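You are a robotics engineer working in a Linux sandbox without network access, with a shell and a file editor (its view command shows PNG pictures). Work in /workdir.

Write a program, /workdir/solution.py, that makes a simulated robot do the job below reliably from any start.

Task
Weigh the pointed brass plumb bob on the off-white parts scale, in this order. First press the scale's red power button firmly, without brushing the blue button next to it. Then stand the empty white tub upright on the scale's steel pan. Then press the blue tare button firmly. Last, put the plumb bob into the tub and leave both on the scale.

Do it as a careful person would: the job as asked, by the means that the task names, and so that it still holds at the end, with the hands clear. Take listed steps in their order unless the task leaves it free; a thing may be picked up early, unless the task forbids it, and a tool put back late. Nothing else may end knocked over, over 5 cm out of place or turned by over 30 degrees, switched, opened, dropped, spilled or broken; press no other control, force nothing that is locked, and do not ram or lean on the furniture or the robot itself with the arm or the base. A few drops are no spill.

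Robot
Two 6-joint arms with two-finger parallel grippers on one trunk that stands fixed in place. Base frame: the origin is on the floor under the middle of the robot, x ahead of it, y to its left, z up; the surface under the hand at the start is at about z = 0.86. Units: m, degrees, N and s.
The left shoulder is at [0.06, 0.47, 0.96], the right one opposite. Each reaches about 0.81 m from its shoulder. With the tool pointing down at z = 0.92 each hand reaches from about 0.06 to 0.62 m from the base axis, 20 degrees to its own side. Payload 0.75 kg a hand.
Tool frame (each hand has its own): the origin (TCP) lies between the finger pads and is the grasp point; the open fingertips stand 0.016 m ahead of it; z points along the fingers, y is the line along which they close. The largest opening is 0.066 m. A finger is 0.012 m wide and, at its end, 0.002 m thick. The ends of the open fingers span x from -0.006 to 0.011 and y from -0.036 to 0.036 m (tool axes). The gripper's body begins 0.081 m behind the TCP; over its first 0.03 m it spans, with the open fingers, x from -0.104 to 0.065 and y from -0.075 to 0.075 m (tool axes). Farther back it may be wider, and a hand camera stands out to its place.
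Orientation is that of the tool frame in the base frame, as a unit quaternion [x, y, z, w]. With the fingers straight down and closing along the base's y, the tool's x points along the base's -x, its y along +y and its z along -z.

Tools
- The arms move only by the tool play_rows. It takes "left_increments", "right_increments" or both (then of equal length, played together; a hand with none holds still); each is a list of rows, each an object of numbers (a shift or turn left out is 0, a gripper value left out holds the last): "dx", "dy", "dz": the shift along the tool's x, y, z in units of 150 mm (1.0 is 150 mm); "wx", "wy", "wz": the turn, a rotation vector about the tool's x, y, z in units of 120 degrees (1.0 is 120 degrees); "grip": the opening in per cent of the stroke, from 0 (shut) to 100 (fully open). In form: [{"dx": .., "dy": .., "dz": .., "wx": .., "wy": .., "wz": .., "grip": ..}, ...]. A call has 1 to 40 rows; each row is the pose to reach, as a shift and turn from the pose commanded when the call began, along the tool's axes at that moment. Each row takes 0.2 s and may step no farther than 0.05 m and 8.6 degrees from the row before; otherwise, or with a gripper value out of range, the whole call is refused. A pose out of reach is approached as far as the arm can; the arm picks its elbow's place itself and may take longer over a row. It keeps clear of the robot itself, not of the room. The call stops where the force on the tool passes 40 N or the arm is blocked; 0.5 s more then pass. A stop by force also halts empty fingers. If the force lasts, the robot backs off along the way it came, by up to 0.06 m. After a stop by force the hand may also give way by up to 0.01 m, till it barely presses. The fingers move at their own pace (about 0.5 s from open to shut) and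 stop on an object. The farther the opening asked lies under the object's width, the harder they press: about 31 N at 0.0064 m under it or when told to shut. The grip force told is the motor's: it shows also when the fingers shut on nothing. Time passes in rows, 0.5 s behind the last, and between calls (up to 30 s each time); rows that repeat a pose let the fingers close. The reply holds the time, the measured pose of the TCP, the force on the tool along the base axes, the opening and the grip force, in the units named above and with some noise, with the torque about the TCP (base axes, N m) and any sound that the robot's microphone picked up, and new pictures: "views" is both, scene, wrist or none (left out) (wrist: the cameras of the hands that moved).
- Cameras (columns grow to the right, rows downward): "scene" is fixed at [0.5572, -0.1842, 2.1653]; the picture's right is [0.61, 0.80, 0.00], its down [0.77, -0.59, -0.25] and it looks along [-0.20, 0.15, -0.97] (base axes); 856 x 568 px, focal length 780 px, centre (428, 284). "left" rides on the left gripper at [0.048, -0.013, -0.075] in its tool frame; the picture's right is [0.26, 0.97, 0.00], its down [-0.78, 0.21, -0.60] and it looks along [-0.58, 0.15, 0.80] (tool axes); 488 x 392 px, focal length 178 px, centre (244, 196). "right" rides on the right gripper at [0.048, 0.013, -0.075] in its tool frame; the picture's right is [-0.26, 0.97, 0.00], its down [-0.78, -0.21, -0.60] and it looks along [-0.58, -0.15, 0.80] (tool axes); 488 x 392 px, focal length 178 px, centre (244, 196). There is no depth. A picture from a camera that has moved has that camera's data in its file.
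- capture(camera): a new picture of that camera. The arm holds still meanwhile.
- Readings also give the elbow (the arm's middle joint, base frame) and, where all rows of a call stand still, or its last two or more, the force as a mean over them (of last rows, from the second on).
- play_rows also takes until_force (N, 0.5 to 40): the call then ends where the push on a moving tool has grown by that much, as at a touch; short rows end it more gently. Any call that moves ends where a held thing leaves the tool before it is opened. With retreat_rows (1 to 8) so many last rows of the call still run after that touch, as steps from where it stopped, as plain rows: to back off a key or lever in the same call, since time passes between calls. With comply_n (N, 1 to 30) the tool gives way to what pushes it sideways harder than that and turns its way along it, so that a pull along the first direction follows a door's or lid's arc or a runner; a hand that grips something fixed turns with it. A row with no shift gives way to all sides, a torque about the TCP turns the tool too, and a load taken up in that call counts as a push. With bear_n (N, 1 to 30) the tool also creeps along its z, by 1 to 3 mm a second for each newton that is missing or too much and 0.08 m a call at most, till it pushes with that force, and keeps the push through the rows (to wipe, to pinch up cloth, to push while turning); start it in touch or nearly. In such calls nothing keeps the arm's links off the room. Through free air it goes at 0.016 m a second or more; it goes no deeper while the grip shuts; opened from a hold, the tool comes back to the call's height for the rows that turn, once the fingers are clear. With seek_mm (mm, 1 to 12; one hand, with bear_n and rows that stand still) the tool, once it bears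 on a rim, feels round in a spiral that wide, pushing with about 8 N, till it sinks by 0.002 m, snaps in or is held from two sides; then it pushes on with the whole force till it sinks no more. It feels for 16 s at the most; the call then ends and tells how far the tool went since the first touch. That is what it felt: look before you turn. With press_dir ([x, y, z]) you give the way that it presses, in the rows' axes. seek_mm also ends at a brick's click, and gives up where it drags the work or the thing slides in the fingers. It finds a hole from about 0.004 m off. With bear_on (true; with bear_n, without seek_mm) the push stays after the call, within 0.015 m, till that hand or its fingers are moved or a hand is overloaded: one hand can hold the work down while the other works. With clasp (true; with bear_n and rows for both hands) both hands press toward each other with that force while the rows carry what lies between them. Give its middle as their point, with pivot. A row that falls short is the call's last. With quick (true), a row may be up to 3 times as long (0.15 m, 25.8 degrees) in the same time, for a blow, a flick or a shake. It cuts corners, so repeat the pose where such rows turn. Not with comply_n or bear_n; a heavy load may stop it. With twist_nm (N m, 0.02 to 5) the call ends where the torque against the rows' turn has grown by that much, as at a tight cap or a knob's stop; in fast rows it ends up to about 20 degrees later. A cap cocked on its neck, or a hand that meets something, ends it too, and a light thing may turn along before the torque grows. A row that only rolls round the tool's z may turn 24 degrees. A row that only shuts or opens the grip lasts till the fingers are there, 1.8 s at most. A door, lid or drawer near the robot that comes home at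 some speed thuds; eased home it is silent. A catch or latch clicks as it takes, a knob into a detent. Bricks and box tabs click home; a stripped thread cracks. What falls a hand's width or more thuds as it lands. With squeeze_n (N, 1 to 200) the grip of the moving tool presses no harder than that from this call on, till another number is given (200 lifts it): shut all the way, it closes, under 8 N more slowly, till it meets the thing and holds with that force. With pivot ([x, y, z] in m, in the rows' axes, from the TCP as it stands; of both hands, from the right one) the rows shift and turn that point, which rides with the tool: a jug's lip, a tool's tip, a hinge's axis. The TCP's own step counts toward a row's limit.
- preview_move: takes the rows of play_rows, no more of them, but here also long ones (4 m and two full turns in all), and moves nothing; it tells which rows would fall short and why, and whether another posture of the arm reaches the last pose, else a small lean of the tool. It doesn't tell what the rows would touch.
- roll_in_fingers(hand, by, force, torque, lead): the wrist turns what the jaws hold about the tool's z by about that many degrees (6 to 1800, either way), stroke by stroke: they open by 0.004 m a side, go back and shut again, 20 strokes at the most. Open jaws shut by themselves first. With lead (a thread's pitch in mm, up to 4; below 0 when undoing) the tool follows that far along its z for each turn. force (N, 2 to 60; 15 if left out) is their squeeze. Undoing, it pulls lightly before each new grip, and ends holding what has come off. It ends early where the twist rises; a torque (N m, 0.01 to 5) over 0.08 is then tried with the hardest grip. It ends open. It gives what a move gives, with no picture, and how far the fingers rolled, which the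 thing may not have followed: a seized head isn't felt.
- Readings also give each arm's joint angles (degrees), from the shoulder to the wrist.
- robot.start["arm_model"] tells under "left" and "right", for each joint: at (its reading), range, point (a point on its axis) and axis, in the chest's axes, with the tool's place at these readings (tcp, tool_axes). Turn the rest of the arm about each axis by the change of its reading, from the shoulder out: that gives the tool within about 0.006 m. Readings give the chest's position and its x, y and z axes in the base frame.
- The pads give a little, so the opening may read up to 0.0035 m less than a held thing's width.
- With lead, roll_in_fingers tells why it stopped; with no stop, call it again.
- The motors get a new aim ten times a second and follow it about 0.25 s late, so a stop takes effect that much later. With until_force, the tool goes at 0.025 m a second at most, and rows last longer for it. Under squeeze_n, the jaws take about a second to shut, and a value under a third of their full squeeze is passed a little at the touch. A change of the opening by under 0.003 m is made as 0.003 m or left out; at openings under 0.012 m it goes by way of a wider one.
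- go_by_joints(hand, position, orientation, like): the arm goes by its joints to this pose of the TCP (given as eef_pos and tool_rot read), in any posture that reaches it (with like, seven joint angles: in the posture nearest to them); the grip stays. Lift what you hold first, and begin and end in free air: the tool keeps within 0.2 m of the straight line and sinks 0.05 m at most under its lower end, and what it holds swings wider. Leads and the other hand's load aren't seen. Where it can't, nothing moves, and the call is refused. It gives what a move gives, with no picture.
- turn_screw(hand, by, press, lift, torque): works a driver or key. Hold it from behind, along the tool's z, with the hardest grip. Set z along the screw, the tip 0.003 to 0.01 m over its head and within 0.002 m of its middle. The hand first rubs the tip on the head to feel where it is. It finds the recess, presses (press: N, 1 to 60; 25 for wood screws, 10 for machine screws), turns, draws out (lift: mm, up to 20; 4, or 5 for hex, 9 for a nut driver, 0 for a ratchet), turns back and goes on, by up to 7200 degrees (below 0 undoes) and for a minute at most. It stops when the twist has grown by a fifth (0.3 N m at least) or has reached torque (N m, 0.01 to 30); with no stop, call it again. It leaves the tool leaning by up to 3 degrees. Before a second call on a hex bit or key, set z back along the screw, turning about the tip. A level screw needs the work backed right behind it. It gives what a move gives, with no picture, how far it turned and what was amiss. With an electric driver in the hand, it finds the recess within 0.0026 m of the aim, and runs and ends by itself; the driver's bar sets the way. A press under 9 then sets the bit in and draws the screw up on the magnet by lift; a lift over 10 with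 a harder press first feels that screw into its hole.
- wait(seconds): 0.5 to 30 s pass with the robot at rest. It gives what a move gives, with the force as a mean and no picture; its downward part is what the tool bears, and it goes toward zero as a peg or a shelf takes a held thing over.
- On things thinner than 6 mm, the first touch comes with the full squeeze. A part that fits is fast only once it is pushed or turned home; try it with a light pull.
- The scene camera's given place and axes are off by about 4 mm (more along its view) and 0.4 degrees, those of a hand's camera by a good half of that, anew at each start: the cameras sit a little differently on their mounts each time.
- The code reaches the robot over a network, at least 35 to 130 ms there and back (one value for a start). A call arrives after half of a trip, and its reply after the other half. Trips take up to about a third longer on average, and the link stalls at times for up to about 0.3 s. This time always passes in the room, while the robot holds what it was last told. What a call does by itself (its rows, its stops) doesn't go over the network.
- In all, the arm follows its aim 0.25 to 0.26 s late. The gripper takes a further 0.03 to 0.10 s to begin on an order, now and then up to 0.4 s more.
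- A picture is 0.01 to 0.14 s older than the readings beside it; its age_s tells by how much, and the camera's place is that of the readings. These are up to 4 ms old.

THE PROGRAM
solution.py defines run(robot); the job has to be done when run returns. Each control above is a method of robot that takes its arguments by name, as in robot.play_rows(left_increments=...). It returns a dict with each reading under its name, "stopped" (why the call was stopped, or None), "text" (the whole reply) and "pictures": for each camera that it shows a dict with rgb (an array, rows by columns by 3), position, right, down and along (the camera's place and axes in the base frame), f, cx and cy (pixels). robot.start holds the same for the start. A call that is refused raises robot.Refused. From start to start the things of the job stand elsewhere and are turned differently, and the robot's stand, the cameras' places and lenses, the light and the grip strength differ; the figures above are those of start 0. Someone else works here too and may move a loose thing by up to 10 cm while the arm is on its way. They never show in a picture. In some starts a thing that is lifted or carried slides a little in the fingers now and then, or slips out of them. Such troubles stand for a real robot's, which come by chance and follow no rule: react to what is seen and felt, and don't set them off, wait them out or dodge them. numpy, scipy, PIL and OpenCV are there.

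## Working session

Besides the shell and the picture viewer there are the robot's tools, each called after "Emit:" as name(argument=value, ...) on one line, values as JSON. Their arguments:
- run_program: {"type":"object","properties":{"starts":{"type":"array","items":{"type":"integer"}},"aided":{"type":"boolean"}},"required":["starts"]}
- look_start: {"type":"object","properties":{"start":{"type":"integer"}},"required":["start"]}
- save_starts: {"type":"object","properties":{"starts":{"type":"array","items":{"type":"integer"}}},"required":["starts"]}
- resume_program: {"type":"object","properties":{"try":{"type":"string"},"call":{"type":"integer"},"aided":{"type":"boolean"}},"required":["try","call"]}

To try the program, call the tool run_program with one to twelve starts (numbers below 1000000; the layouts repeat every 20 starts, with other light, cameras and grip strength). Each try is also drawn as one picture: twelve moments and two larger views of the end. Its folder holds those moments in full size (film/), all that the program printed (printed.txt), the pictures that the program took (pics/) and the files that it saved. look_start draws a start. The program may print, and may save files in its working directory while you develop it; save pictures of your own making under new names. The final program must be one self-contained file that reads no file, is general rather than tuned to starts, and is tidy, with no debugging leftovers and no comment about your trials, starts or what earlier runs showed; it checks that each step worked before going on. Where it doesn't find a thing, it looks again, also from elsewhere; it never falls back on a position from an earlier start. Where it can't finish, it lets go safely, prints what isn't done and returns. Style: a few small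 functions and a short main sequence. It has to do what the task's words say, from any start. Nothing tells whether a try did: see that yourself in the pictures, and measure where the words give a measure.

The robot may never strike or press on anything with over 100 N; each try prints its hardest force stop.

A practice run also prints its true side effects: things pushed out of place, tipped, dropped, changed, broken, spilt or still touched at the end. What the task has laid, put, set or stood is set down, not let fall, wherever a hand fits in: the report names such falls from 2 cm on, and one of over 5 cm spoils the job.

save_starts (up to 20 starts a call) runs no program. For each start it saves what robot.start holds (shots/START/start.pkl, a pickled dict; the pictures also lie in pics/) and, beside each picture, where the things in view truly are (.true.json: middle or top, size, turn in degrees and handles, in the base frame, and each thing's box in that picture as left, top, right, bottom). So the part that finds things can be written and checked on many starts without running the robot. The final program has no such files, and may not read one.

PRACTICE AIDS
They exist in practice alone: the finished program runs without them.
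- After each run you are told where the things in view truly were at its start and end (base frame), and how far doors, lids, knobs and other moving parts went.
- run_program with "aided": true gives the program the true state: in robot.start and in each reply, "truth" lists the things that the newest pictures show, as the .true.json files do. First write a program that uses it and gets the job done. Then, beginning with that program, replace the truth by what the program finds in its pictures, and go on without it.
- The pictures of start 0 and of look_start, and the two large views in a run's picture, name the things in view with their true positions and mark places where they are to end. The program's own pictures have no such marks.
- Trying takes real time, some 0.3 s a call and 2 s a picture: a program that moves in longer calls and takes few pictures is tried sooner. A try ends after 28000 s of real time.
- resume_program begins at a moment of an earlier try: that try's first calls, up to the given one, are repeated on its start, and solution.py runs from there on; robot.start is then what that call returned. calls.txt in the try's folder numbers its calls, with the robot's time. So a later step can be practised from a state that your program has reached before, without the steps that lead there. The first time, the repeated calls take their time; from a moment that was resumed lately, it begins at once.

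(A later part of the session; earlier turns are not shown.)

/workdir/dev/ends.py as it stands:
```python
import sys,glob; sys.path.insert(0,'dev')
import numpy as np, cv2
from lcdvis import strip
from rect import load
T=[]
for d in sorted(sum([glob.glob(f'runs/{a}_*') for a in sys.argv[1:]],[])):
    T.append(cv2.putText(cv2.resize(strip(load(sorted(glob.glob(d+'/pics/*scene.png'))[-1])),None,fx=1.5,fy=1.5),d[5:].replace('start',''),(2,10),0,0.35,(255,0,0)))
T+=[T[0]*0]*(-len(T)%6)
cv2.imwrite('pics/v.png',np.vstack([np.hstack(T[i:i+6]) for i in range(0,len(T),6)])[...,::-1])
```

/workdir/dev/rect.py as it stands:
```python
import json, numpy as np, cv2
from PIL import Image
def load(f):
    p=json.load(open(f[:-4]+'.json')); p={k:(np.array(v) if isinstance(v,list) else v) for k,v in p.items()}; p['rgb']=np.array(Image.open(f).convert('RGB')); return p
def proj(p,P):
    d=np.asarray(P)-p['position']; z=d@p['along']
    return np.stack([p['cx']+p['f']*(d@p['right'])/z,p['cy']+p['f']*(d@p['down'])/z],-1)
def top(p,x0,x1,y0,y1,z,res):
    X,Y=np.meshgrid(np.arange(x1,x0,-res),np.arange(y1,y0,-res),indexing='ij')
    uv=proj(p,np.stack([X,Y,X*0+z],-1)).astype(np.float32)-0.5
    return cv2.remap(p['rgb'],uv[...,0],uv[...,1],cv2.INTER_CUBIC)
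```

Emit:
run_program(starts=[1075,1004,35,1010,1015,1040,100,26,1085,1055])

```text
start 1075: the program ran to its end; ended at 161 s after 107 calls; force stops 0; side effects: none; picture: runs/033_start1075/film.png
truly, at the start (base frame, m): scale power button middle [0.3, -0.035, 0.908], slid to -0.0 (shut 0.0, open 0.003); weighing tub middle [0.353, -0.283, 0.89], turned -120.0 degrees; scale top [0.435, 0.0, 0.924], turned -90.0 degrees; scale tare button middle [0.3, -0.078, 0.908], slid to -0.0 (shut 0.0, open 0.003); plumb bob middle [0.442, 0.24, 0.885], turned 55.0 degrees; scale pan middle [0.435, 0.0, 0.921], slid to -0.0 (shut -0.002, open 0.01); parts scale middle [0.4, 0.0, 0.882], turned -90.0 degrees; subfloor sample middle [0.62, -0.33, 0.879], turned -90.0 degrees; pine offcut middle [0.62, -0.22, 0.879], turned -88.0 degrees; brass bar pull middle [0.63, -0.462, 0.869], turned 0.0 degrees; pulls bin middle [0.63, -0.51, 0.887], turned 0.0 degrees; brass bar pull middle [0.63, -0.508, 0.869], turned 0.0 degrees; filled panel middle [0.665, 0.01, 0.869], turned -90.0 degrees
truly, at the end (base frame, m): scale power button middle [0.3, -0.035, 0.908], slid to -0.0 (shut 0.0, open 0.003); weighing tub middle [0.441, 0.002, 0.953], turned -171.0 degrees; scale top [0.435, 0.0, 0.924], turned -90.0 degrees; scale tare button middle [0.3, -0.078, 0.908], slid to -0.0 (shut 0.0, open 0.003); plumb bob middle [0.442, 0.007, 0.952], turned -23.0 degrees; tags bin middle [0.61, -0.68, 0.88], turned 0.0 degrees; brass bar pull middle [0.63, -0.554, 0.869], turned -1.0 degrees
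truly, parts that move: scale power button slides from 0 (shut) to 3 (open) mm: -0 at the start, -0 to 3 on the way, -0 at the end; scale tare button slides from 0 (shut) to 3 (open) mm: -0 at the start, -0 to 3 on the way, -0 at the end; scale pan slides from -2 (shut) to 10 (open) mm: -0 at the start, -0 to 1.6 on the way, 0.4 at the end; green screw gun bit turns from 0 (shut) to 360 (open) degrees: 0 at the start, 0 to 0 on the way, 0 at the end; pack d release button turns from 0 (shut) to 12 (open) degrees: -0 at the start, -0 to -0 on the way, -0 at the end; right cleat screw slides from 0 (shut) to 20 (open) mm: 0 at the start, 0 to 0 on the way, 0 at the end
Looking again: the tub is not where it was seen
Done: the bob is in the tub on the tared scale.

start 1004: the program ran to its end; ended at 138 s after 95 calls; force stops 0; side effects: none; picture: runs/033_start1004/film.png
truly, at the start (base frame, m): scale power button middle [0.25, -0.035, 0.908], slid to -0.0 (shut 0.0, open 0.003); weighing tub middle [0.299, -0.187, 0.89], turned -179.0 degrees; scale top [0.385, 0.0, 0.924], turned -90.0 degrees; scale tare button middle [0.25, -0.078, 0.908], slid to -0.0 (shut 0.0, open 0.003); plumb bob middle [0.424, 0.324, 0.885], turned 180.0 degrees; scale pan middle [0.385, 0.0, 0.921], slid to -0.0 (shut -0.002, open 0.01); parts scale middle [0.35, 0.0, 0.882], turned -90.0 degrees; pine offcut middle [0.57, -0.22, 0.879], turned -88.0 degrees; subfloor sample middle [0.57, -0.33, 0.879], turned -90.0 degrees; filled panel middle [0.615, 0.01, 0.869], turned -90.0 degrees
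truly, at the end (base frame, m): scale power button middle [0.25, -0.034, 0.908], slid to -0.0 (shut 0.0, open 0.003); weighing tub middle [0.395, -0.003, 0.953], turned 176.0 degrees; scale top [0.386, 0.001, 0.924], turned -90.0 degrees; scale tare button middle [0.25, -0.077, 0.908], slid to -0.0 (shut 0.0, open 0.003); plumb bob middle [0.394, -0.007, 0.952], turned 93.0 degrees; tags bin middle [0.56, -0.68, 0.88], turned 0.0 degrees; brass bar pull middle [0.58, -0.554, 0.869], turned -1.0 degrees; pulls bin middle [0.58, -0.51, 0.887], turned 0.0 degrees; brass bar pull middle [0.58, -0.508, 0.869], turned 0.0 degrees
truly, parts that move: scale power button slides from 0 (shut) to 3 (open) mm: -0 at the start, -0 to 3 on the way, -0 at the end; scale tare button slides from 0 (shut) to 3 (open) mm: -0 at the start, -0 to 3 on the way, -0 at the end; scale pan slides from -2 (shut) to 10 (open) mm: -0 at the start, -0 to 2 on the way, 0.4 at the end; green screw gun bit turns from 0 (shut) to 360 (open) degrees: -0 at the start, -0 to -0 on the way, -0 at the end; cordless drill bit turns from 0 (shut) to 360 (open) degrees: 0 at the start, 0 to 0 on the way, 0 at the end; right cleat screw slides from 0 (shut) to 20 (open) mm: 0 at the start, 0 to 0 on the way, 0 at the end; pack d release button turns from 0 (shut) to 12 (open) degrees: -0 at the start, -0 to -0 on the way, -0 at the end; pack c release button turns from 0 (shut) to 12 (open) degrees: -0 at the start, -0 to -0 on the way, -0 at the end
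Done: the bob is in the tub on the tared scale.

start 35: the program ran to its end; ended at 158 s after 104 calls; force stops 0; side effects: none; picture: runs/033_start35/film.png
truly, at the start (base frame, m): scale power button middle [0.3, -0.035, 0.908], slid to -0.0 (shut 0.0, open 0.003); weighing tub middle [0.353, -0.283, 0.89], turned -120.0 degrees; scale top [0.435, 0.0, 0.924], turned -90.0 degrees; scale tare button middle [0.3, -0.078, 0.908], slid to -0.0 (shut 0.0, open 0.003); plumb bob middle [0.442, 0.24, 0.885], turned 55.0 degrees; scale pan middle [0.435, 0.0, 0.921], slid to -0.0 (shut -0.002, open 0.01); parts scale middle [0.4, 0.0, 0.882], turned -90.0 degrees; pine offcut middle [0.62, -0.22, 0.879], turned -88.0 degrees; subfloor sample middle [0.62, -0.33, 0.879], turned -90.0 degrees; filled panel middle [0.665, 0.01, 0.869], turned -90.0 degrees
truly, at the end (base frame, m): scale power button middle [0.3, -0.035, 0.908], slid to -0.0 (shut 0.0, open 0.003); weighing tub middle [0.431, 0.001, 0.953], turned -86.0 degrees; scale top [0.435, 0.0, 0.924], turned -90.0 degrees; scale tare button middle [0.3, -0.078, 0.908], slid to -0.0 (shut 0.0, open 0.003); plumb bob middle [0.437, -0.001, 0.952], turned -33.0 degrees; tags bin middle [0.61, -0.68, 0.88], turned 0.0 degrees; hanging cleat middle [0.6, 0.76, 0.88], turned -90.0 degrees; brass bar pull middle [0.63, -0.554, 0.869], turned -1.0 degrees
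truly, parts that move: scale power button slides from 0 (shut) to 3 (open) mm: -0 at the start, -0 to 3 on the way, -0 at the end; scale tare button slides from 0 (shut) to 3 (open) mm: -0 at the start, -0 to 3 on the way, -0 at the end; scale pan slides from -2 (shut) to 10 (open) mm: -0 at the start, -0 to 1.9 on the way, 0.4 at the end; green screw gun bit turns from 0 (shut) to 360 (open) degrees: -0 at the start, -0 to -0 on the way, -0 at the end; pack d release button turns from 0 (shut) to 12 (open) degrees: -0 at the start, -0 to -0 on the way, -0 at the end
Looking again: the tub is not where it was seen
Done: the bob is in the tub on the tared scale.

start 1010: the program ran to its end; ended at 146 s after 94 calls; force stops 0; side effects: none; picture: runs/033_start1010/film.png
truly, at the start (base frame, m): scale power button middle [0.3, 0.015, 0.908], slid to -0.0 (shut 0.0, open 0.003); weighing tub middle [0.355, -0.206, 0.89], turned 165.0 degrees; scale top [0.435, 0.05, 0.924], turned -90.0 degrees; scale tare button middle [0.3, -0.028, 0.908], slid to -0.0 (shut 0.0, open 0.003); plumb bob middle [0.484, 0.339, 0.885], turned -119.0 degrees; scale pan middle [0.435, 0.05, 0.921], slid to -0.0 (shut -0.002, open 0.01); parts scale middle [0.4, 0.05, 0.882], turned -90.0 degrees; pine offcut middle [0.62, -0.17, 0.879], turned -88.0 degrees
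truly, at the end (base frame, m): scale power button middle [0.3, 0.015, 0.908], slid to -0.0 (shut 0.0, open 0.003); weighing tub middle [0.433, 0.048, 0.953], turned 96.0 degrees; scale top [0.435, 0.05, 0.924], turned -90.0 degrees; scale tare button middle [0.3, -0.028, 0.908], slid to -0.0 (shut 0.0, open 0.003); plumb bob middle [0.438, 0.045, 0.952], turned 144.0 degrees; tags bin middle [0.61, -0.63, 0.88], turned 0.0 degrees; hanging cleat middle [0.6, 0.81, 0.88], turned -90.0 degrees
truly, parts that move: scale power button slides from 0 (shut) to 3 (open) mm: -0 at the start, -0 to 3 on the way, -0 at the end; scale tare button slides from 0 (shut) to 3 (open) mm: -0 at the start, -0 to 3 on the way, -0 at the end; scale pan slides from -2 (shut) to 10 (open) mm: -0 at the start, -0 to 1.7 on the way, 0.4 at the end; green screw gun bit turns from 0 (shut) to 360 (open) degrees: -0 at the start, -0 to -0 on the way, -0 at the end; cordless drill bit turns from 0 (shut) to 360 (open) degrees: 0 at the start, 0 to 0 on the way, 0 at the end; green screw gun trigger slides from 0 (shut) to 9 (open) mm: -0 at the start, -0 to -0 on the way, -0 at the end; pack d release button turns from 0 (shut) to 12 (open) degrees: -0 at the start, -0 to -0 on the way, -0 at the end; right cleat screw slides from 0 (shut) to 20 (open) mm: 0 at the start, 0 to 0 on the way, 0 at the end
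Done: the bob is in the tub on the tared scale.

start 1015: the program ran to its end; ended at 142 s after 92 calls; force stops 0; side effects: none; picture: runs/033_start1015/film.png
truly, at the start (base frame, m): scale power button middle [0.3, -0.035, 0.908], slid to -0.0 (shut 0.0, open 0.003); weighing tub middle [0.353, -0.283, 0.89], turned -120.0 degrees; scale top [0.435, 0.0, 0.924], turned -90.0 degrees; scale tare button middle [0.3, -0.078, 0.908], slid to -0.0 (shut 0.0, open 0.003); plumb bob middle [0.442, 0.24, 0.885], turned 55.0 degrees; scale pan middle [0.435, 0.0, 0.921], slid to -0.0 (shut -0.002, open 0.01); parts scale middle [0.4, 0.0, 0.882], turned -90.0 degrees; pine offcut middle [0.62, -0.22, 0.879], turned -88.0 degrees; subfloor sample middle [0.62, -0.33, 0.879], turned -90.0 degrees
truly, at the end (base frame, m): scale power button middle [0.3, -0.035, 0.908], slid to -0.0 (shut 0.0, open 0.003); weighing tub middle [0.444, 0.002, 0.953], turned -176.0 degrees; scale top [0.435, 0.0, 0.924], turned -90.0 degrees; scale tare button middle [0.3, -0.078, 0.908], slid to -0.0 (shut 0.0, open 0.003); plumb bob middle [0.448, 0.0, 0.952], turned -32.0 degrees; tags bin middle [0.61, -0.68, 0.88], turned 0.0 degrees; hanging cleat middle [0.6, 0.76, 0.88], turned -90.0 degrees; brass bar pull middle [0.63, -0.554, 0.869], turned -1.0 degrees
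truly, parts that move: scale power button slides from 0 (shut) to 3 (open) mm: -0 at the start, -0 to 3 on the way, -0 at the end; scale tare button slides from 0 (shut) to 3 (open) mm: -0 at the start, -0 to 3 on the way, -0 at the end; scale pan slides from -2 (shut) to 10 (open) mm: -0 at the start, -0 to 1.9 on the way, 0.4 at the end; green screw gun bit turns from 0 (shut) to 360 (open) degrees: -0 at the start, -0 to -0 on the way, -0 at the end; pack d release button turns from 0 (shut) to 12 (open) degrees: -0 at the start, -0 to -0 on the way, -0 at the end
Done: the bob is in the tub on the tared scale.

start 1040: the program ran to its end; ended at 304 s after 204 calls; force stops 0; side effects: none; picture: runs/033_start1040/film.png
truly, at the start (base frame, m): scale power button middle [0.3, 0.015, 0.908], slid to -0.0 (shut 0.0, open 0.003); weighing tub middle [0.404, -0.182, 0.89], turned -68.0 degrees; scale top [0.435, 0.05, 0.924], turned -90.0 degrees; scale tare button middle [0.3, -0.028, 0.908], slid to -0.0 (shut 0.0, open 0.003); plumb bob middle [0.359, 0.209, 0.885], turned -180.0 degrees; scale pan middle [0.435, 0.05, 0.921], slid to -0.0 (shut -0.002, open 0.01); parts scale middle [0.4, 0.05, 0.882], turned -90.0 degrees; pine offcut middle [0.62, -0.17, 0.879], turned -88.0 degrees
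truly, at the end (base frame, m): scale power button middle [0.3, 0.015, 0.908], slid to -0.0 (shut 0.0, open 0.003); weighing tub middle [0.432, 0.054, 0.954], turned -90.0 degrees; scale top [0.435, 0.05, 0.924], turned -90.0 degrees; scale tare button middle [0.3, -0.028, 0.908], slid to -0.0 (shut 0.0, open 0.003); plumb bob middle [0.434, 0.074, 0.942], turned -176.0 degrees; tags bin middle [0.61, -0.63, 0.88], turned 0.0 degrees; index card middle [0.58, -0.8, 0.861], turned -90.0 degrees
truly, parts that move: scale power button slides from 0 (shut) to 3 (open) mm: -0 at the start, -0 to 3 on the way, -0 at the end; scale tare button slides from 0 (shut) to 3 (open) mm: -0 at the start, -0 to 3 on the way, -0 at the end; scale pan slides from -2 (shut) to 10 (open) mm: -0 at the start, -0 to 1.7 on the way, 0.4 at the end; green screw gun bit turns from 0 (shut) to 360 (open) degrees: -0 at the start, -0 to -0 on the way, -0 at the end; cordless drill bit turns from 0 (shut) to 360 (open) degrees: 0 at the start, 0 to 0 on the way, 0 at the end; right cleat screw slides from 0 (shut) to 20 (open) mm: 0 at the start, 0 to 0 on the way, 0 at the end; middle cleat screw slides from 0 (shut) to 20 (open) mm: 0 at the start, 0 to 0 on the way, 0 at the end; pack d release button turns from 0 (shut) to 12 (open) degrees: -0 at the start, -0 to -0 on the way, -0 at the end
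Looking again: stopped in row 6 (left hand): the held thing left the tool; the commanded pose is now the measured one
Looking again: stopped in row 6 (left hand): the held thing left the tool; the commanded pose is now the measured one
Looking again: stopped in row 1 (left hand): the held thing left the tool; the commanded pose is now the measured one
Done: the bob is in the tub on the tared scale.

start 100: the program ran to its end; ended at 149 s after 93 calls; force stops 0; side effects: none; picture: runs/033_start100/film.png
truly, at the start (base frame, m): scale power button middle [0.3, 0.015, 0.908], slid to -0.0 (shut 0.0, open 0.003); weighing tub middle [0.404, -0.182, 0.89], turned -68.0 degrees; scale top [0.435, 0.05, 0.924], turned -90.0 degrees; scale tare button middle [0.3, -0.028, 0.908], slid to -0.0 (shut 0.0, open 0.003); plumb bob middle [0.359, 0.209, 0.885], turned -180.0 degrees; scale pan middle [0.435, 0.05, 0.921], slid to -0.0 (shut -0.002, open 0.01); parts scale middle [0.4, 0.05, 0.882], turned -90.0 degrees; pine offcut middle [0.62, -0.17, 0.879], turned -88.0 degrees
truly, at the end (base frame, m): scale power button middle [0.3, 0.016, 0.908], slid to -0.0 (shut 0.0, open 0.003); weighing tub middle [0.438, 0.052, 0.953], turned -90.0 degrees; scale top [0.435, 0.051, 0.924], turned -90.0 degrees; scale tare button middle [0.3, -0.027, 0.908], slid to -0.0 (shut 0.0, open 0.003); plumb bob middle [0.443, 0.058, 0.952], turned 103.0 degrees; tags bin middle [0.61, -0.63, 0.88], turned 0.0 degrees; hanging cleat middle [0.6, 0.81, 0.88], turned -90.0 degrees
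truly, parts that move: scale power button slides from 0 (shut) to 3 (open) mm: -0 at the start, -0 to 3 on the way, -0 at the end; scale tare button slides from 0 (shut) to 3 (open) mm: -0 at the start, -0 to 3 on the way, -0 at the end; scale pan slides from -2 (shut) to 10 (open) mm: -0 at the start, -0 to 1.6 on the way, 0.4 at the end
Done: the bob is in the tub on the tared scale.

start 26: the program ran to its end; ended at 166 s after 107 calls; force stops 0; side effects: none; picture: runs/033_start26/film.png
truly, at the start (base frame, m): scale power button middle [0.3, -0.035, 0.908], slid to -0.0 (shut 0.0, open 0.003); weighing tub middle [0.383, -0.301, 0.89], turned -169.0 degrees; scale top [0.435, 0.0, 0.924], turned -90.0 degrees; scale tare button middle [0.3, -0.078, 0.908], slid to -0.0 (shut 0.0, open 0.003); plumb bob middle [0.269, 0.267, 0.885], turned -136.0 degrees; scale pan middle [0.435, 0.0, 0.921], slid to -0.0 (shut -0.002, open 0.01); parts scale middle [0.4, 0.0, 0.882], turned -90.0 degrees
truly, at the end (base frame, m): scale power button middle [0.3, -0.035, 0.908], slid to -0.0 (shut 0.0, open 0.003); weighing tub middle [0.435, -0.006, 0.953], turned -159.0 degrees; scale top [0.435, 0.0, 0.924], turned -90.0 degrees; scale tare button middle [0.3, -0.078, 0.908], slid to -0.0 (shut 0.0, open 0.003); plumb bob middle [0.436, -0.008, 0.952], turned 157.0 degrees; tags bin middle [0.61, -0.68, 0.88], turned 0.0 degrees
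truly, parts that move: scale power button slides from 0 (shut) to 3 (open) mm: -0 at the start, -0 to 3 on the way, -0 at the end; scale tare button slides from 0 (shut) to 3 (open) mm: -0 at the start, -0 to 3 on the way, -0 at the end; scale pan slides from -2 (shut) to 10 (open) mm: -0 at the start, -0 to 1.9 on the way, 0.4 at the end
Looking again: the tub is not where it was seen
Done: the bob is in the tub on the tared scale.

start 1085: the program ran to its end; ended at 144 s after 91 calls; force stops 0; side effects: none; picture: runs/033_start1085/film.png
truly, at the start (base frame, m): scale power button middle [0.3, 0.015, 0.908], slid to -0.0 (shut 0.0, open 0.003); weighing tub middle [0.357, -0.314, 0.89], turned -90.0 degrees; scale top [0.435, 0.05, 0.924], turned -90.0 degrees; scale tare button middle [0.3, -0.028, 0.908], slid to -0.0 (shut 0.0, open 0.003); plumb bob middle [0.342, 0.256, 0.885], turned 106.0 degrees; scale pan middle [0.435, 0.05, 0.921], slid to -0.0 (shut -0.002, open 0.01); parts scale middle [0.4, 0.05, 0.882], turned -90.0 degrees; pine offcut middle [0.62, -0.17, 0.879], turned -88.0 degrees; subfloor sample middle [0.62, -0.28, 0.879], turned -90.0 degrees
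truly, at the end (base frame, m): scale power button middle [0.3, 0.015, 0.908], slid to -0.0 (shut 0.0, open 0.003); weighing tub middle [0.438, 0.053, 0.953], turned -93.0 degrees; scale top [0.435, 0.05, 0.924], turned -90.0 degrees; scale tare button middle [0.3, -0.028, 0.908], slid to -0.0 (shut 0.0, open 0.003); plumb bob middle [0.441, 0.052, 0.952], turned 101.0 degrees; tags bin middle [0.61, -0.63, 0.88], turned 0.0 degrees; index card middle [0.58, -0.8, 0.861], turned -90.0 degrees; hanging cleat middle [0.6, 0.81, 0.88], turned -90.0 degrees
truly, parts that move: scale power button slides from 0 (shut) to 3 (open) mm: -0 at the start, -0 to 3 on the way, -0 at the end; scale tare button slides from 0 (shut) to 3 (open) mm: -0 at the start, -0 to 3 on the way, -0 at the end; scale pan slides from -2 (shut) to 10 (open) mm: -0 at the start, -0 to 2.1 on the way, 0.4 at the end
Done: the bob is in the tub on the tared scale.

start 1055: the program ran to its end; ended at 141 s after 91 calls; force stops 0; side effects: none; picture: runs/033_start1055/film.png
truly, at the start (base frame, m): scale power button middle [0.3, -0.035, 0.908], slid to -0.0 (shut 0.0, open 0.003); weighing tub middle [0.353, -0.283, 0.89], turned -120.0 degrees; scale top [0.435, 0.0, 0.924], turned -90.0 degrees; scale tare button middle [0.3, -0.078, 0.908], slid to -0.0 (shut 0.0, open 0.003); plumb bob middle [0.442, 0.24, 0.885], turned 55.0 degrees; scale pan middle [0.435, 0.0, 0.921], slid to -0.0 (shut -0.002, open 0.01); parts scale middle [0.4, 0.0, 0.882], turned -90.0 degrees; pine offcut middle [0.62, -0.22, 0.879], turned -88.0 degrees; subfloor sample middle [0.62, -0.33, 0.879], turned -90.0 degrees
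truly, at the end (base frame, m): scale power button middle [0.3, -0.035, 0.908], slid to -0.0 (shut 0.0, open 0.003); weighing tub middle [0.448, 0.002, 0.953], turned -176.0 degrees; scale top [0.435, 0.0, 0.924], turned -90.0 degrees; scale tare button middle [0.3, -0.078, 0.908], slid to -0.0 (shut 0.0, open 0.003); plumb bob middle [0.448, -0.001, 0.952], turned -38.0 degrees; tags bin middle [0.61, -0.68, 0.88], turned 0.0 degrees; brass bar pull middle [0.63, -0.554, 0.869], turned -1.0 degrees
truly, parts that move: scale power button slides from 0 (shut) to 3 (open) mm: -0 at the start, -0 to 3 on the way, -0 at the end; scale tare button slides from 0 (shut) to 3 (open) mm: -0 at the start, -0 to 3 on the way, -0 at the end; scale pan slides from -2 (shut) to 10 (open) mm: -0 at the start, -0 to 1.9 on the way, 0.4 at the end; green screw gun bit turns from 0 (shut) to 360 (open) degrees: -0 at the start, -0 to -0 on the way, -0 at the end; pack d release button turns from 0 (shut) to 12 (open) degrees: -0 at the start, -0 to -0 on the way, -0 at the end
Done: the bob is in the tub on the tared scale.
```

```bash
cd /workdir && grep -n "take<\|EXC\|clearest\|draw_out\|release<\|touch_down<straddle" runs/033_start1040/out.txt | cut -c1-150 | tail -32; grep -h "take<take_bob" runs/03[23]*/out.txt | awk '{for(i=1;i<=NF;i++) if($i=="w") printf "%s/%s ", $(i+1),$(i+2)}'; python3 dev/ends.py 032 033
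```

```text
36:43.2 r take<move_tub<stand_tub 1 [ 0.4312 -0.2356  0.892 ]  w 0.0019 20.0 F [0.0, 1.5, 5.0] 
44:58.1 r release<move_tub<stand_tub 1 [ 0.4383 -0.0067  0.9569]  w 0.0261 0.1 F [-4.9, -7.5, -3.4] 
80:  clearest_way (np.float64(-9.763149138811045), 10) gaps [0.0181 0.0182 0.0303]
90:106.7 l bear<touch_down<straddle 12 [0.3637 0.2115 0.8641]  w 0.0499 0.0 F [0.1, -2.3, 6.7] 
91:109.7 l bear<touch_down<straddle 12 [0.3639 0.2114 0.8613]  w 0.0499 0.0 F [2.6, -3.6, 11.4] 
92:112.6 l bear<touch_down<straddle 12 [0.3638 0.2115 0.8613]  w 0.0498 0.0 F [1.9, -3.5, 8.3] 
93:113.6 l take<take_bob<fetch_bob 1 [0.3641 0.2121 0.8614]  w 0.029 33.5 F [-5.3, 4.5, 3.4] 
94:EXC left [0.3614 0.2152 0.9454] 0.0 Trouble('stopped in row 6 (left hand): the held thing left the tool; the commanded pose is now the measured one
109:  clearest_way (np.float64(0.4300549157268989), 10) gaps [0.0181 0.0202 0.0392]
118:138.3 l bear<touch_down<straddle 12 [0.3579 0.2196 0.8631]  w 0.0506 0.1 F [2.4, -2.9, 6.7] 
119:141.3 l bear<touch_down<straddle 12 [0.358  0.2198 0.8614]  w 0.0504 0.0 F [2.0, -1.6, 9.0] 
120:143.1 l take<take_bob<fetch_bob 1 [0.358  0.2202 0.8612]  w 0.0286 33.1 F [1.6, -3.3, 13.2] 
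121:EXC left [0.3547 0.2223 0.949 ] 0.0 Trouble('stopped in row 6 (left hand): the held thing left the tool; the commanded pose is now the measured on
136:  clearest_way (np.float64(1.5751642557113286), 10) gaps [0.03   0.0223 0.0521]
145:168.1 l bear<touch_down<straddle 12 [0.3547 0.2309 0.8653]  w 0.0496 0.0 F [1.1, -2.9, 6.7] 
146:171.1 l bear<touch_down<straddle 12 [0.355  0.2308 0.8617]  w 0.0494 0.0 F [2.2, -2.4, 7.4] 
147:174.0 l bear<touch_down<straddle 12 [0.355  0.2309 0.8617]  w 0.0494 0.0 F [1.7, -3.9, 9.8] 
148:174.9 l take<take_bob<fetch_bob 1 [0.3553 0.2315 0.8612]  w 0.0286 33.4 F [5.4, -6.0, 13.3] 
150:EXC left [0.3555 0.2318 1.0273] 0.0 Trouble('stopped in row 1 (left hand): the held thing left the tool; the commanded pose is now the measured on
165:  clearest_way (np.float64(7.641106137473386), 10) gaps [-0.0079 -0.0094 -0.0038]
166:194.8 l draw_out<fetch_bob<load_bob 1 [0.4499 0.1831 1.0647]  w 0.0659 0.1 F [7.9, -6.0, 7.2] 
177:205.4 l bear<touch_down<straddle 12 [0.4532 0.1713 0.8605]  w 0.0659 0.1 F [3.5, 0.1, 8.5] 
178:208.3 l bear<touch_down<straddle 12 [0.4531 0.1714 0.8604]  w 0.0658 0.0 F [5.3, 0.0, 7.2] 
179:210.5 l take<draw_out<fetch_bob 1 [0.4509 0.1707 0.86  ]  w 0.0494 9.2 F [-2.0, 2.5, 7.1] 
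180:213.4 l go<draw_out<fetch_bob 12 [0.452  0.2317 0.8603] err [ 1.4 -9.  -2.7] w 0.0488 7.2 F [13.1, -9.5, 4.7] 
181:214.3 l release<draw_out<fetch_bob 1 [0.4533 0.2339 0.8603]  w 0.0595 0.0 F [12.1, -8.1, 3.6] 
217:  clearest_way (np.float64(3.745666183398228), 10) gaps [0.0381 0.0222 0.0587]
226:269.5 l bear<touch_down<straddle 12 [0.4737 0.2402 0.8623]  w 0.051 0.1 F [2.6, -2.3, 6.0] 
227:272.4 l bear<touch_down<straddle 12 [0.4736 0.2405 0.8614]  w 0.051 0.0 F [4.6, -3.2, 9.9] 
228:273.9 l take<take_bob<fetch_bob 1 [0.4738 0.2414 0.861 ]  w 0.0285 32.6 F [3.1, -2.3, 10.8] 
240:292.4 l release<put_bob<fetch_bob 1 [0.4364 0.0579 0.927 ]  w 0.0395 0.3 F [-3.8, 4.7, 1.0] 
0.029/33.0 0.029/21.5 0.029/21.8 0.029/22.0 0.029/21.4 0.029/22.2 0.029/22.9 0.0287/21.6 0.0287/21.8 0.0287/22.0 0.0287/21.6 0.0287/22.4 0.0286/27.3 0.0288/33.0 0.0287/30.8 0.0293/32.6 0.0287/32.6 0.0285/32.9 0.0283/33.0 0.0286/32.7 0.0276/32.9 0.0285/33.5 0.0287/29.3 0.0294/22.0 0.0288/24.8 0.029/22.7 0.029/33.5 0.0286/33.1 0.0286/33.4 0.0285/32.6 0.029/32.9 0.0261/33.4 0.0285/33.0 0.0285/27.8 0.0286/33.1 
```

View /workdir/pics/v.png

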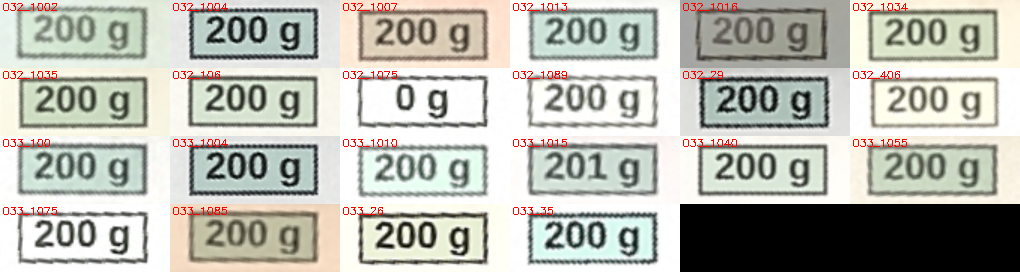

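```bash
cd /workdir && cp dev/main.py solution.py && sed -n 184,292p solution.py && sed -n '/^class Job/,$p' solution.py && md5sum solution.py && awk 'length>120' solution.py
```

```text
# Finding the tub

def rim_points(poses):
    straight = TUB_HALF - TUB_CORNER
    quarter = np.r_[TUB_HALF + 1j * straight * np.linspace(-1, 1, 10),
                    straight * (1 + 1j) + TUB_CORNER * np.exp(1j * np.radians([30, 60]))]
    ring = np.concatenate([quarter * 1j ** k for k in range(4)])
    turns = (tilt_of(poses) * Rot.from_rotvec(poses[:, 3:4] * UP, degrees=True)).as_matrix()
    return poses[:, None, :3] + np.c_[ring.real, ring.imag, 0 * ring.real] @ turns.transpose(0, 2, 1)


def from_afar(pic):
    return pic["position"][2] > TABLE + 0.6


def pale_lines(pic):
    """For eight directions, how much each pixel looks like a rim: a bright line, a wall's top or a pale edge."""
    blue, pale = log_colours(pic)[2], paleness(pic)
    grid = np.dstack(np.meshgrid(np.arange(blue.shape[1]), np.arange(blue.shape[0])))
    downward = (grid - [pic["cx"], pic["cy"]]) / pic["f"] * pic["along"][2] - [pic["right"][2], pic["down"][2]]

    def shifted(image, offset):
        return lookup(image, grid + offset, cv2.BORDER_REPLICATE)

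    maps = []
    for angle in np.arange(8) * 22.5:
        along, across = towards(angle)[:2], towards(angle + 90)[:2]
        line = sum(shifted(blue, k * along) for k in (-3, -1.5, 0, 1.5, 3)) / 5
        ridge = 0
        for width in (2,) if from_afar(pic) else (2, 4, 6):
            ridge = np.maximum(ridge, line - np.maximum(shifted(line, width * across), shifted(line, -width * across)))
        wall = np.sign(downward @ across)[..., None] * across
        step = np.maximum(line - shifted(line, 2 * wall), 0) * shifted(pale, 3 * wall)
        edge = np.maximum(line - shifted(line, -2 * wall), 0)
        maps.append(pale * np.max([ridge / (ridge + 0.025), 0.8 * step / (step + 0.04), 0.8 * edge / (edge + 0.08)], 0))
    return maps


def fit_rim(pic, poses):
    """Narrow a cloud of rim poses down, coarse to fine; returns the best and how well it matches."""
    lines, pale = pale_lines(pic), paleness(pic)
    _, g, b = log_colours(pic)
    unhidden = (bright(pic) & (g - b < 0.55)).astype(np.float32)
    rim_z = level_below(poses[:, 2].mean() - TUB_HEIGHT) + TUB_HEIGHT
    for coarse in np.repeat([8, 6, 4, 3, 2, 1.5, 1, 0.5], 2):
        blur = coarse * (0.35 if from_afar(pic) else 0.7)
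        kernel = np.ones((2 * int(blur) + 1,) * 2)
        stack = np.vstack([cv2.GaussianBlur(cv2.dilate(line, kernel), (0, 0), blur) for line in lines])
        pixels = project(pic, rim_points(poses))
        run_x, run_y = np.moveaxis(np.roll(pixels, -1, 1) - np.roll(pixels, 1, 1), -1, 0)
        way = np.round(np.arctan2(run_y, run_x) * 8 / np.pi) % 8
        seen = lookup(unhidden, pixels)
        hits = seen * lookup(stack, pixels + way[..., None] * [0, len(pale)]) + 0.25 * (1 - seen)
        inside = 0.25 * pixels.mean(1, keepdims=True) + 0.75 * pixels[:, ::3]
        match = hits.mean(1) - 0.5 * lookup(unhidden * (1 - pale), inside).mean(1)
        oddness = 0.0005 * (poses[:, 4:] ** 2).sum(1) + 500 * (poses[:, 2] - rim_z) ** 2
        order = np.argsort(oddness - match)[:150]
        best = poses[order]
        spread = TUB_SLACK * coarse * 0.03 * rng.uniform(0.2, 1.5, (2500, 1))
        poses = np.r_[best, rng.choice(best, 2500) + rng.normal(size=spread.shape) * spread]
    return best[0], match[order[0]]


def standing_out(pic, places):
    """For a tub at each of these places, how far its inside is pale throughout and the table around it is not."""
    pale = paleness(pic)
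    *inner, outer = (lookup(pale, project(pic, places[:, None] + radius * CIRCLE))
                     for radius in (0.015, 0.03, 0.042, 0.11))
    return np.percentile(np.hstack(inner), 5, axis=1) - outer.mean(1)


def pale_spots(pic, body):
    """Up to three places at rim height where the empty tub could stand on the table."""
    places = np.c_[rng.uniform(*BENCH, (30000, 2)), np.full(30000, TABLE + TUB_HEIGHT)]
    merit = standing_out(pic, places) * (beside(body, places) > 0.03)
    for _ in range(3):
        spot = places[merit.argmax()]
        if merit.max() > 0.25:
            yield spot
        merit[apart(places, spot) < 0.08] = 0


def find_tub(pic, scale, expected_level):
    """The tub standing on the pan or on the table; it must match better where it is not expected."""
    fits = [(None, 0)]
    for spot in [scale.pan.top + TUB_HEIGHT * UP, *pale_spots(pic, scale.body)]:
        if apart(spot, pic["position"]) > 1.3 * (pic["position"][2] - spot[2]):
            continue
        level = level_below(spot[2] - TUB_HEIGHT)
        reach = 0.035 if level == TABLE else 0.085
        tub, match = fit_rim(pic, np.r_[spot, 0, 0, 0] + rng.uniform(-1, 1, (12000, 6)) * [reach, reach, 0, 45, 0, 0])
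        if level == TABLE:
            match += 0.3 * (standing_out(pic, tub[None, :3])[0] - 0.9)
        needed = 0.53 if level == expected_level and from_afar(pic) else 0.62
        fits.append((np.r_[on_level(pic, project(pic, tub[:3]), spot[2]), tub[3], 0, 0], match - needed))
    return max(fits, key=lambda fit: fit[1])[0]


def refind_tub(pic, expected):
    tub, match = fit_rim(pic, expected + rng.normal(size=(8000, 6)) * TUB_SLACK)
    return tub if match > 0.34 and abs(tub[2] - expected[2]) < 0.025 and np.hypot(*tub[4:]) < 12 else None


# Finding the bob

def bob_points(pose, pitch):
    """Outline points of the bob, whose pose is that of the middle of its barrel."""
    ring = CIRCLE * BOB_RADIUS
    body = np.vstack([ring - UP * BOB_BARREL / 2, ring + UP * BOB_BARREL / 2, UP * (BOB_HEIGHT - BOB_BARREL / 2)])
class Job:
    """What has been done so far; each advance looks at the bench and does the first step still open."""

    def __init__(self, robot):
        self.left, self.right = self.arms = Arm(robot, "left"), Arm(robot, "right")
        self.open_step = 0
        self.power_clicked = self.tare_clicked = self.tared = False
        self.placings = 0
        self.red_at_hand = None
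        self.scale = None

    def find(self, name, likely, finder):
        thing = search(self.arms, likely, finder)
        if thing is None:
            raise Trouble(f"the {name} is nowhere to be seen")
        return thing

    def advance(self):
        likely = self.scale.red if self.scale else LOOKOUTS.mean(0)
        scale = self.scale = self.find("scale", likely, find_scale)
        if scale.digits == 0 or (scale.digits is None and not self.power_clicked):
            return self.switch_on()
        self.open_step = max(self.open_step, 1)
        level = PAN_Z if self.placings else TABLE
        tub = self.find("tub", scale.pan.top + 0.03 * UP, lambda pic: find_tub(pic, scale, level))
        leeway = 0.045 if self.tare_clicked else min(0.015 + 0.01 * self.placings, 0.045)
        if apart(tub, scale.pan.top) > leeway:
            return self.stand_tub(tub)
        self.tared = self.tared or (self.tare_clicked and scale.digits in (1, None))
        return self.load_bob(tub) if self.tared else self.tare()

    def switch_on(self):
        self.open_step, self.tare_clicked, self.tared = 0, False, False
        self.red_at_hand, self.power_clicked = press(self.right, self.scale.red, "red")

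    def stand_tub(self, tub):
        self.open_step = 1
        pan = self.scale.pan
        if tub[1] > pan.top[1] + 0.1:
            move_tub(self.left, self.right, tub, pan)
        else:
            if self.red_at_hand is not None and apart(self.red_at_hand, self.scale.red) < 0.045:
                pan = pan._replace(top=pan.top + self.red_at_hand - self.scale.red)
            move_tub(self.right, self.left, tub, pan)
        self.placings += 1

    def tare(self):
        self.open_step = 2
        _, self.tare_clicked = press(self.right, self.scale.blue, "blue")

    def load_bob(self, tub):
        self.open_step = 3
        bob = search(self.arms, tub[:3] - 0.03 * UP, lambda pic: find_bob(pic, self.scale))
        if bob and beside(tub_box(tub), bob.pose[:3]) > 0:
            self.fetch_bob(nearest_arm(self.arms, bob.pose), bob, tub)
        elif self.scale.digits == 3 or (bob and self.scale.digits is None):
            self.open_step = len(STEPS)
        else:
            raise Trouble("the bob is neither on the bench nor weighing on the scale")

    def fetch_bob(self, arm, seen, tub):
        arm.ready(0.05)
        bob = best_bob(arm.survey(seen.pose[:3]), lambda place, _: apart(place, seen.pose) < 0.12, POSTURES) or seen
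        boxes = (self.scale.body, self.scale.pan, tub_box(tub))
        way = clearest_way(arm, bob, boxes, inside_grasp(arm, tub, 10).lean)
        cramped = hand_gaps(bob.pose, way, boxes).min() < 0.008 + 0.015 * arm.knocks
        if cramped and bob.lying and bob.pose[2] < PANEL_Z:
            draw_out(arm, bob, self.scale.body)
        else:
            put_bob(arm, take_bob(arm, bob, *way), tub)


def run(robot):
    job = Job(robot)
    for rounds_left in range(ROUNDS, -1, -1):
        try:
            park(job.arms)
            if rounds_left and job.left.knocks + job.right.knocks < MOST_KNOCKS:
                job.advance()
        except (Trouble, robot.Refused) as trouble:
            print(f"Looking again: {trouble}")
        if job.open_step == len(STEPS):
            print("Done: the bob is in the tub on the tared scale.")
            return
    print("Not done: " + "; ".join(STEPS[job.open_step:]) + ".")
0976ec8ac8bbc9a302a0e2def603554b  solution.py
```

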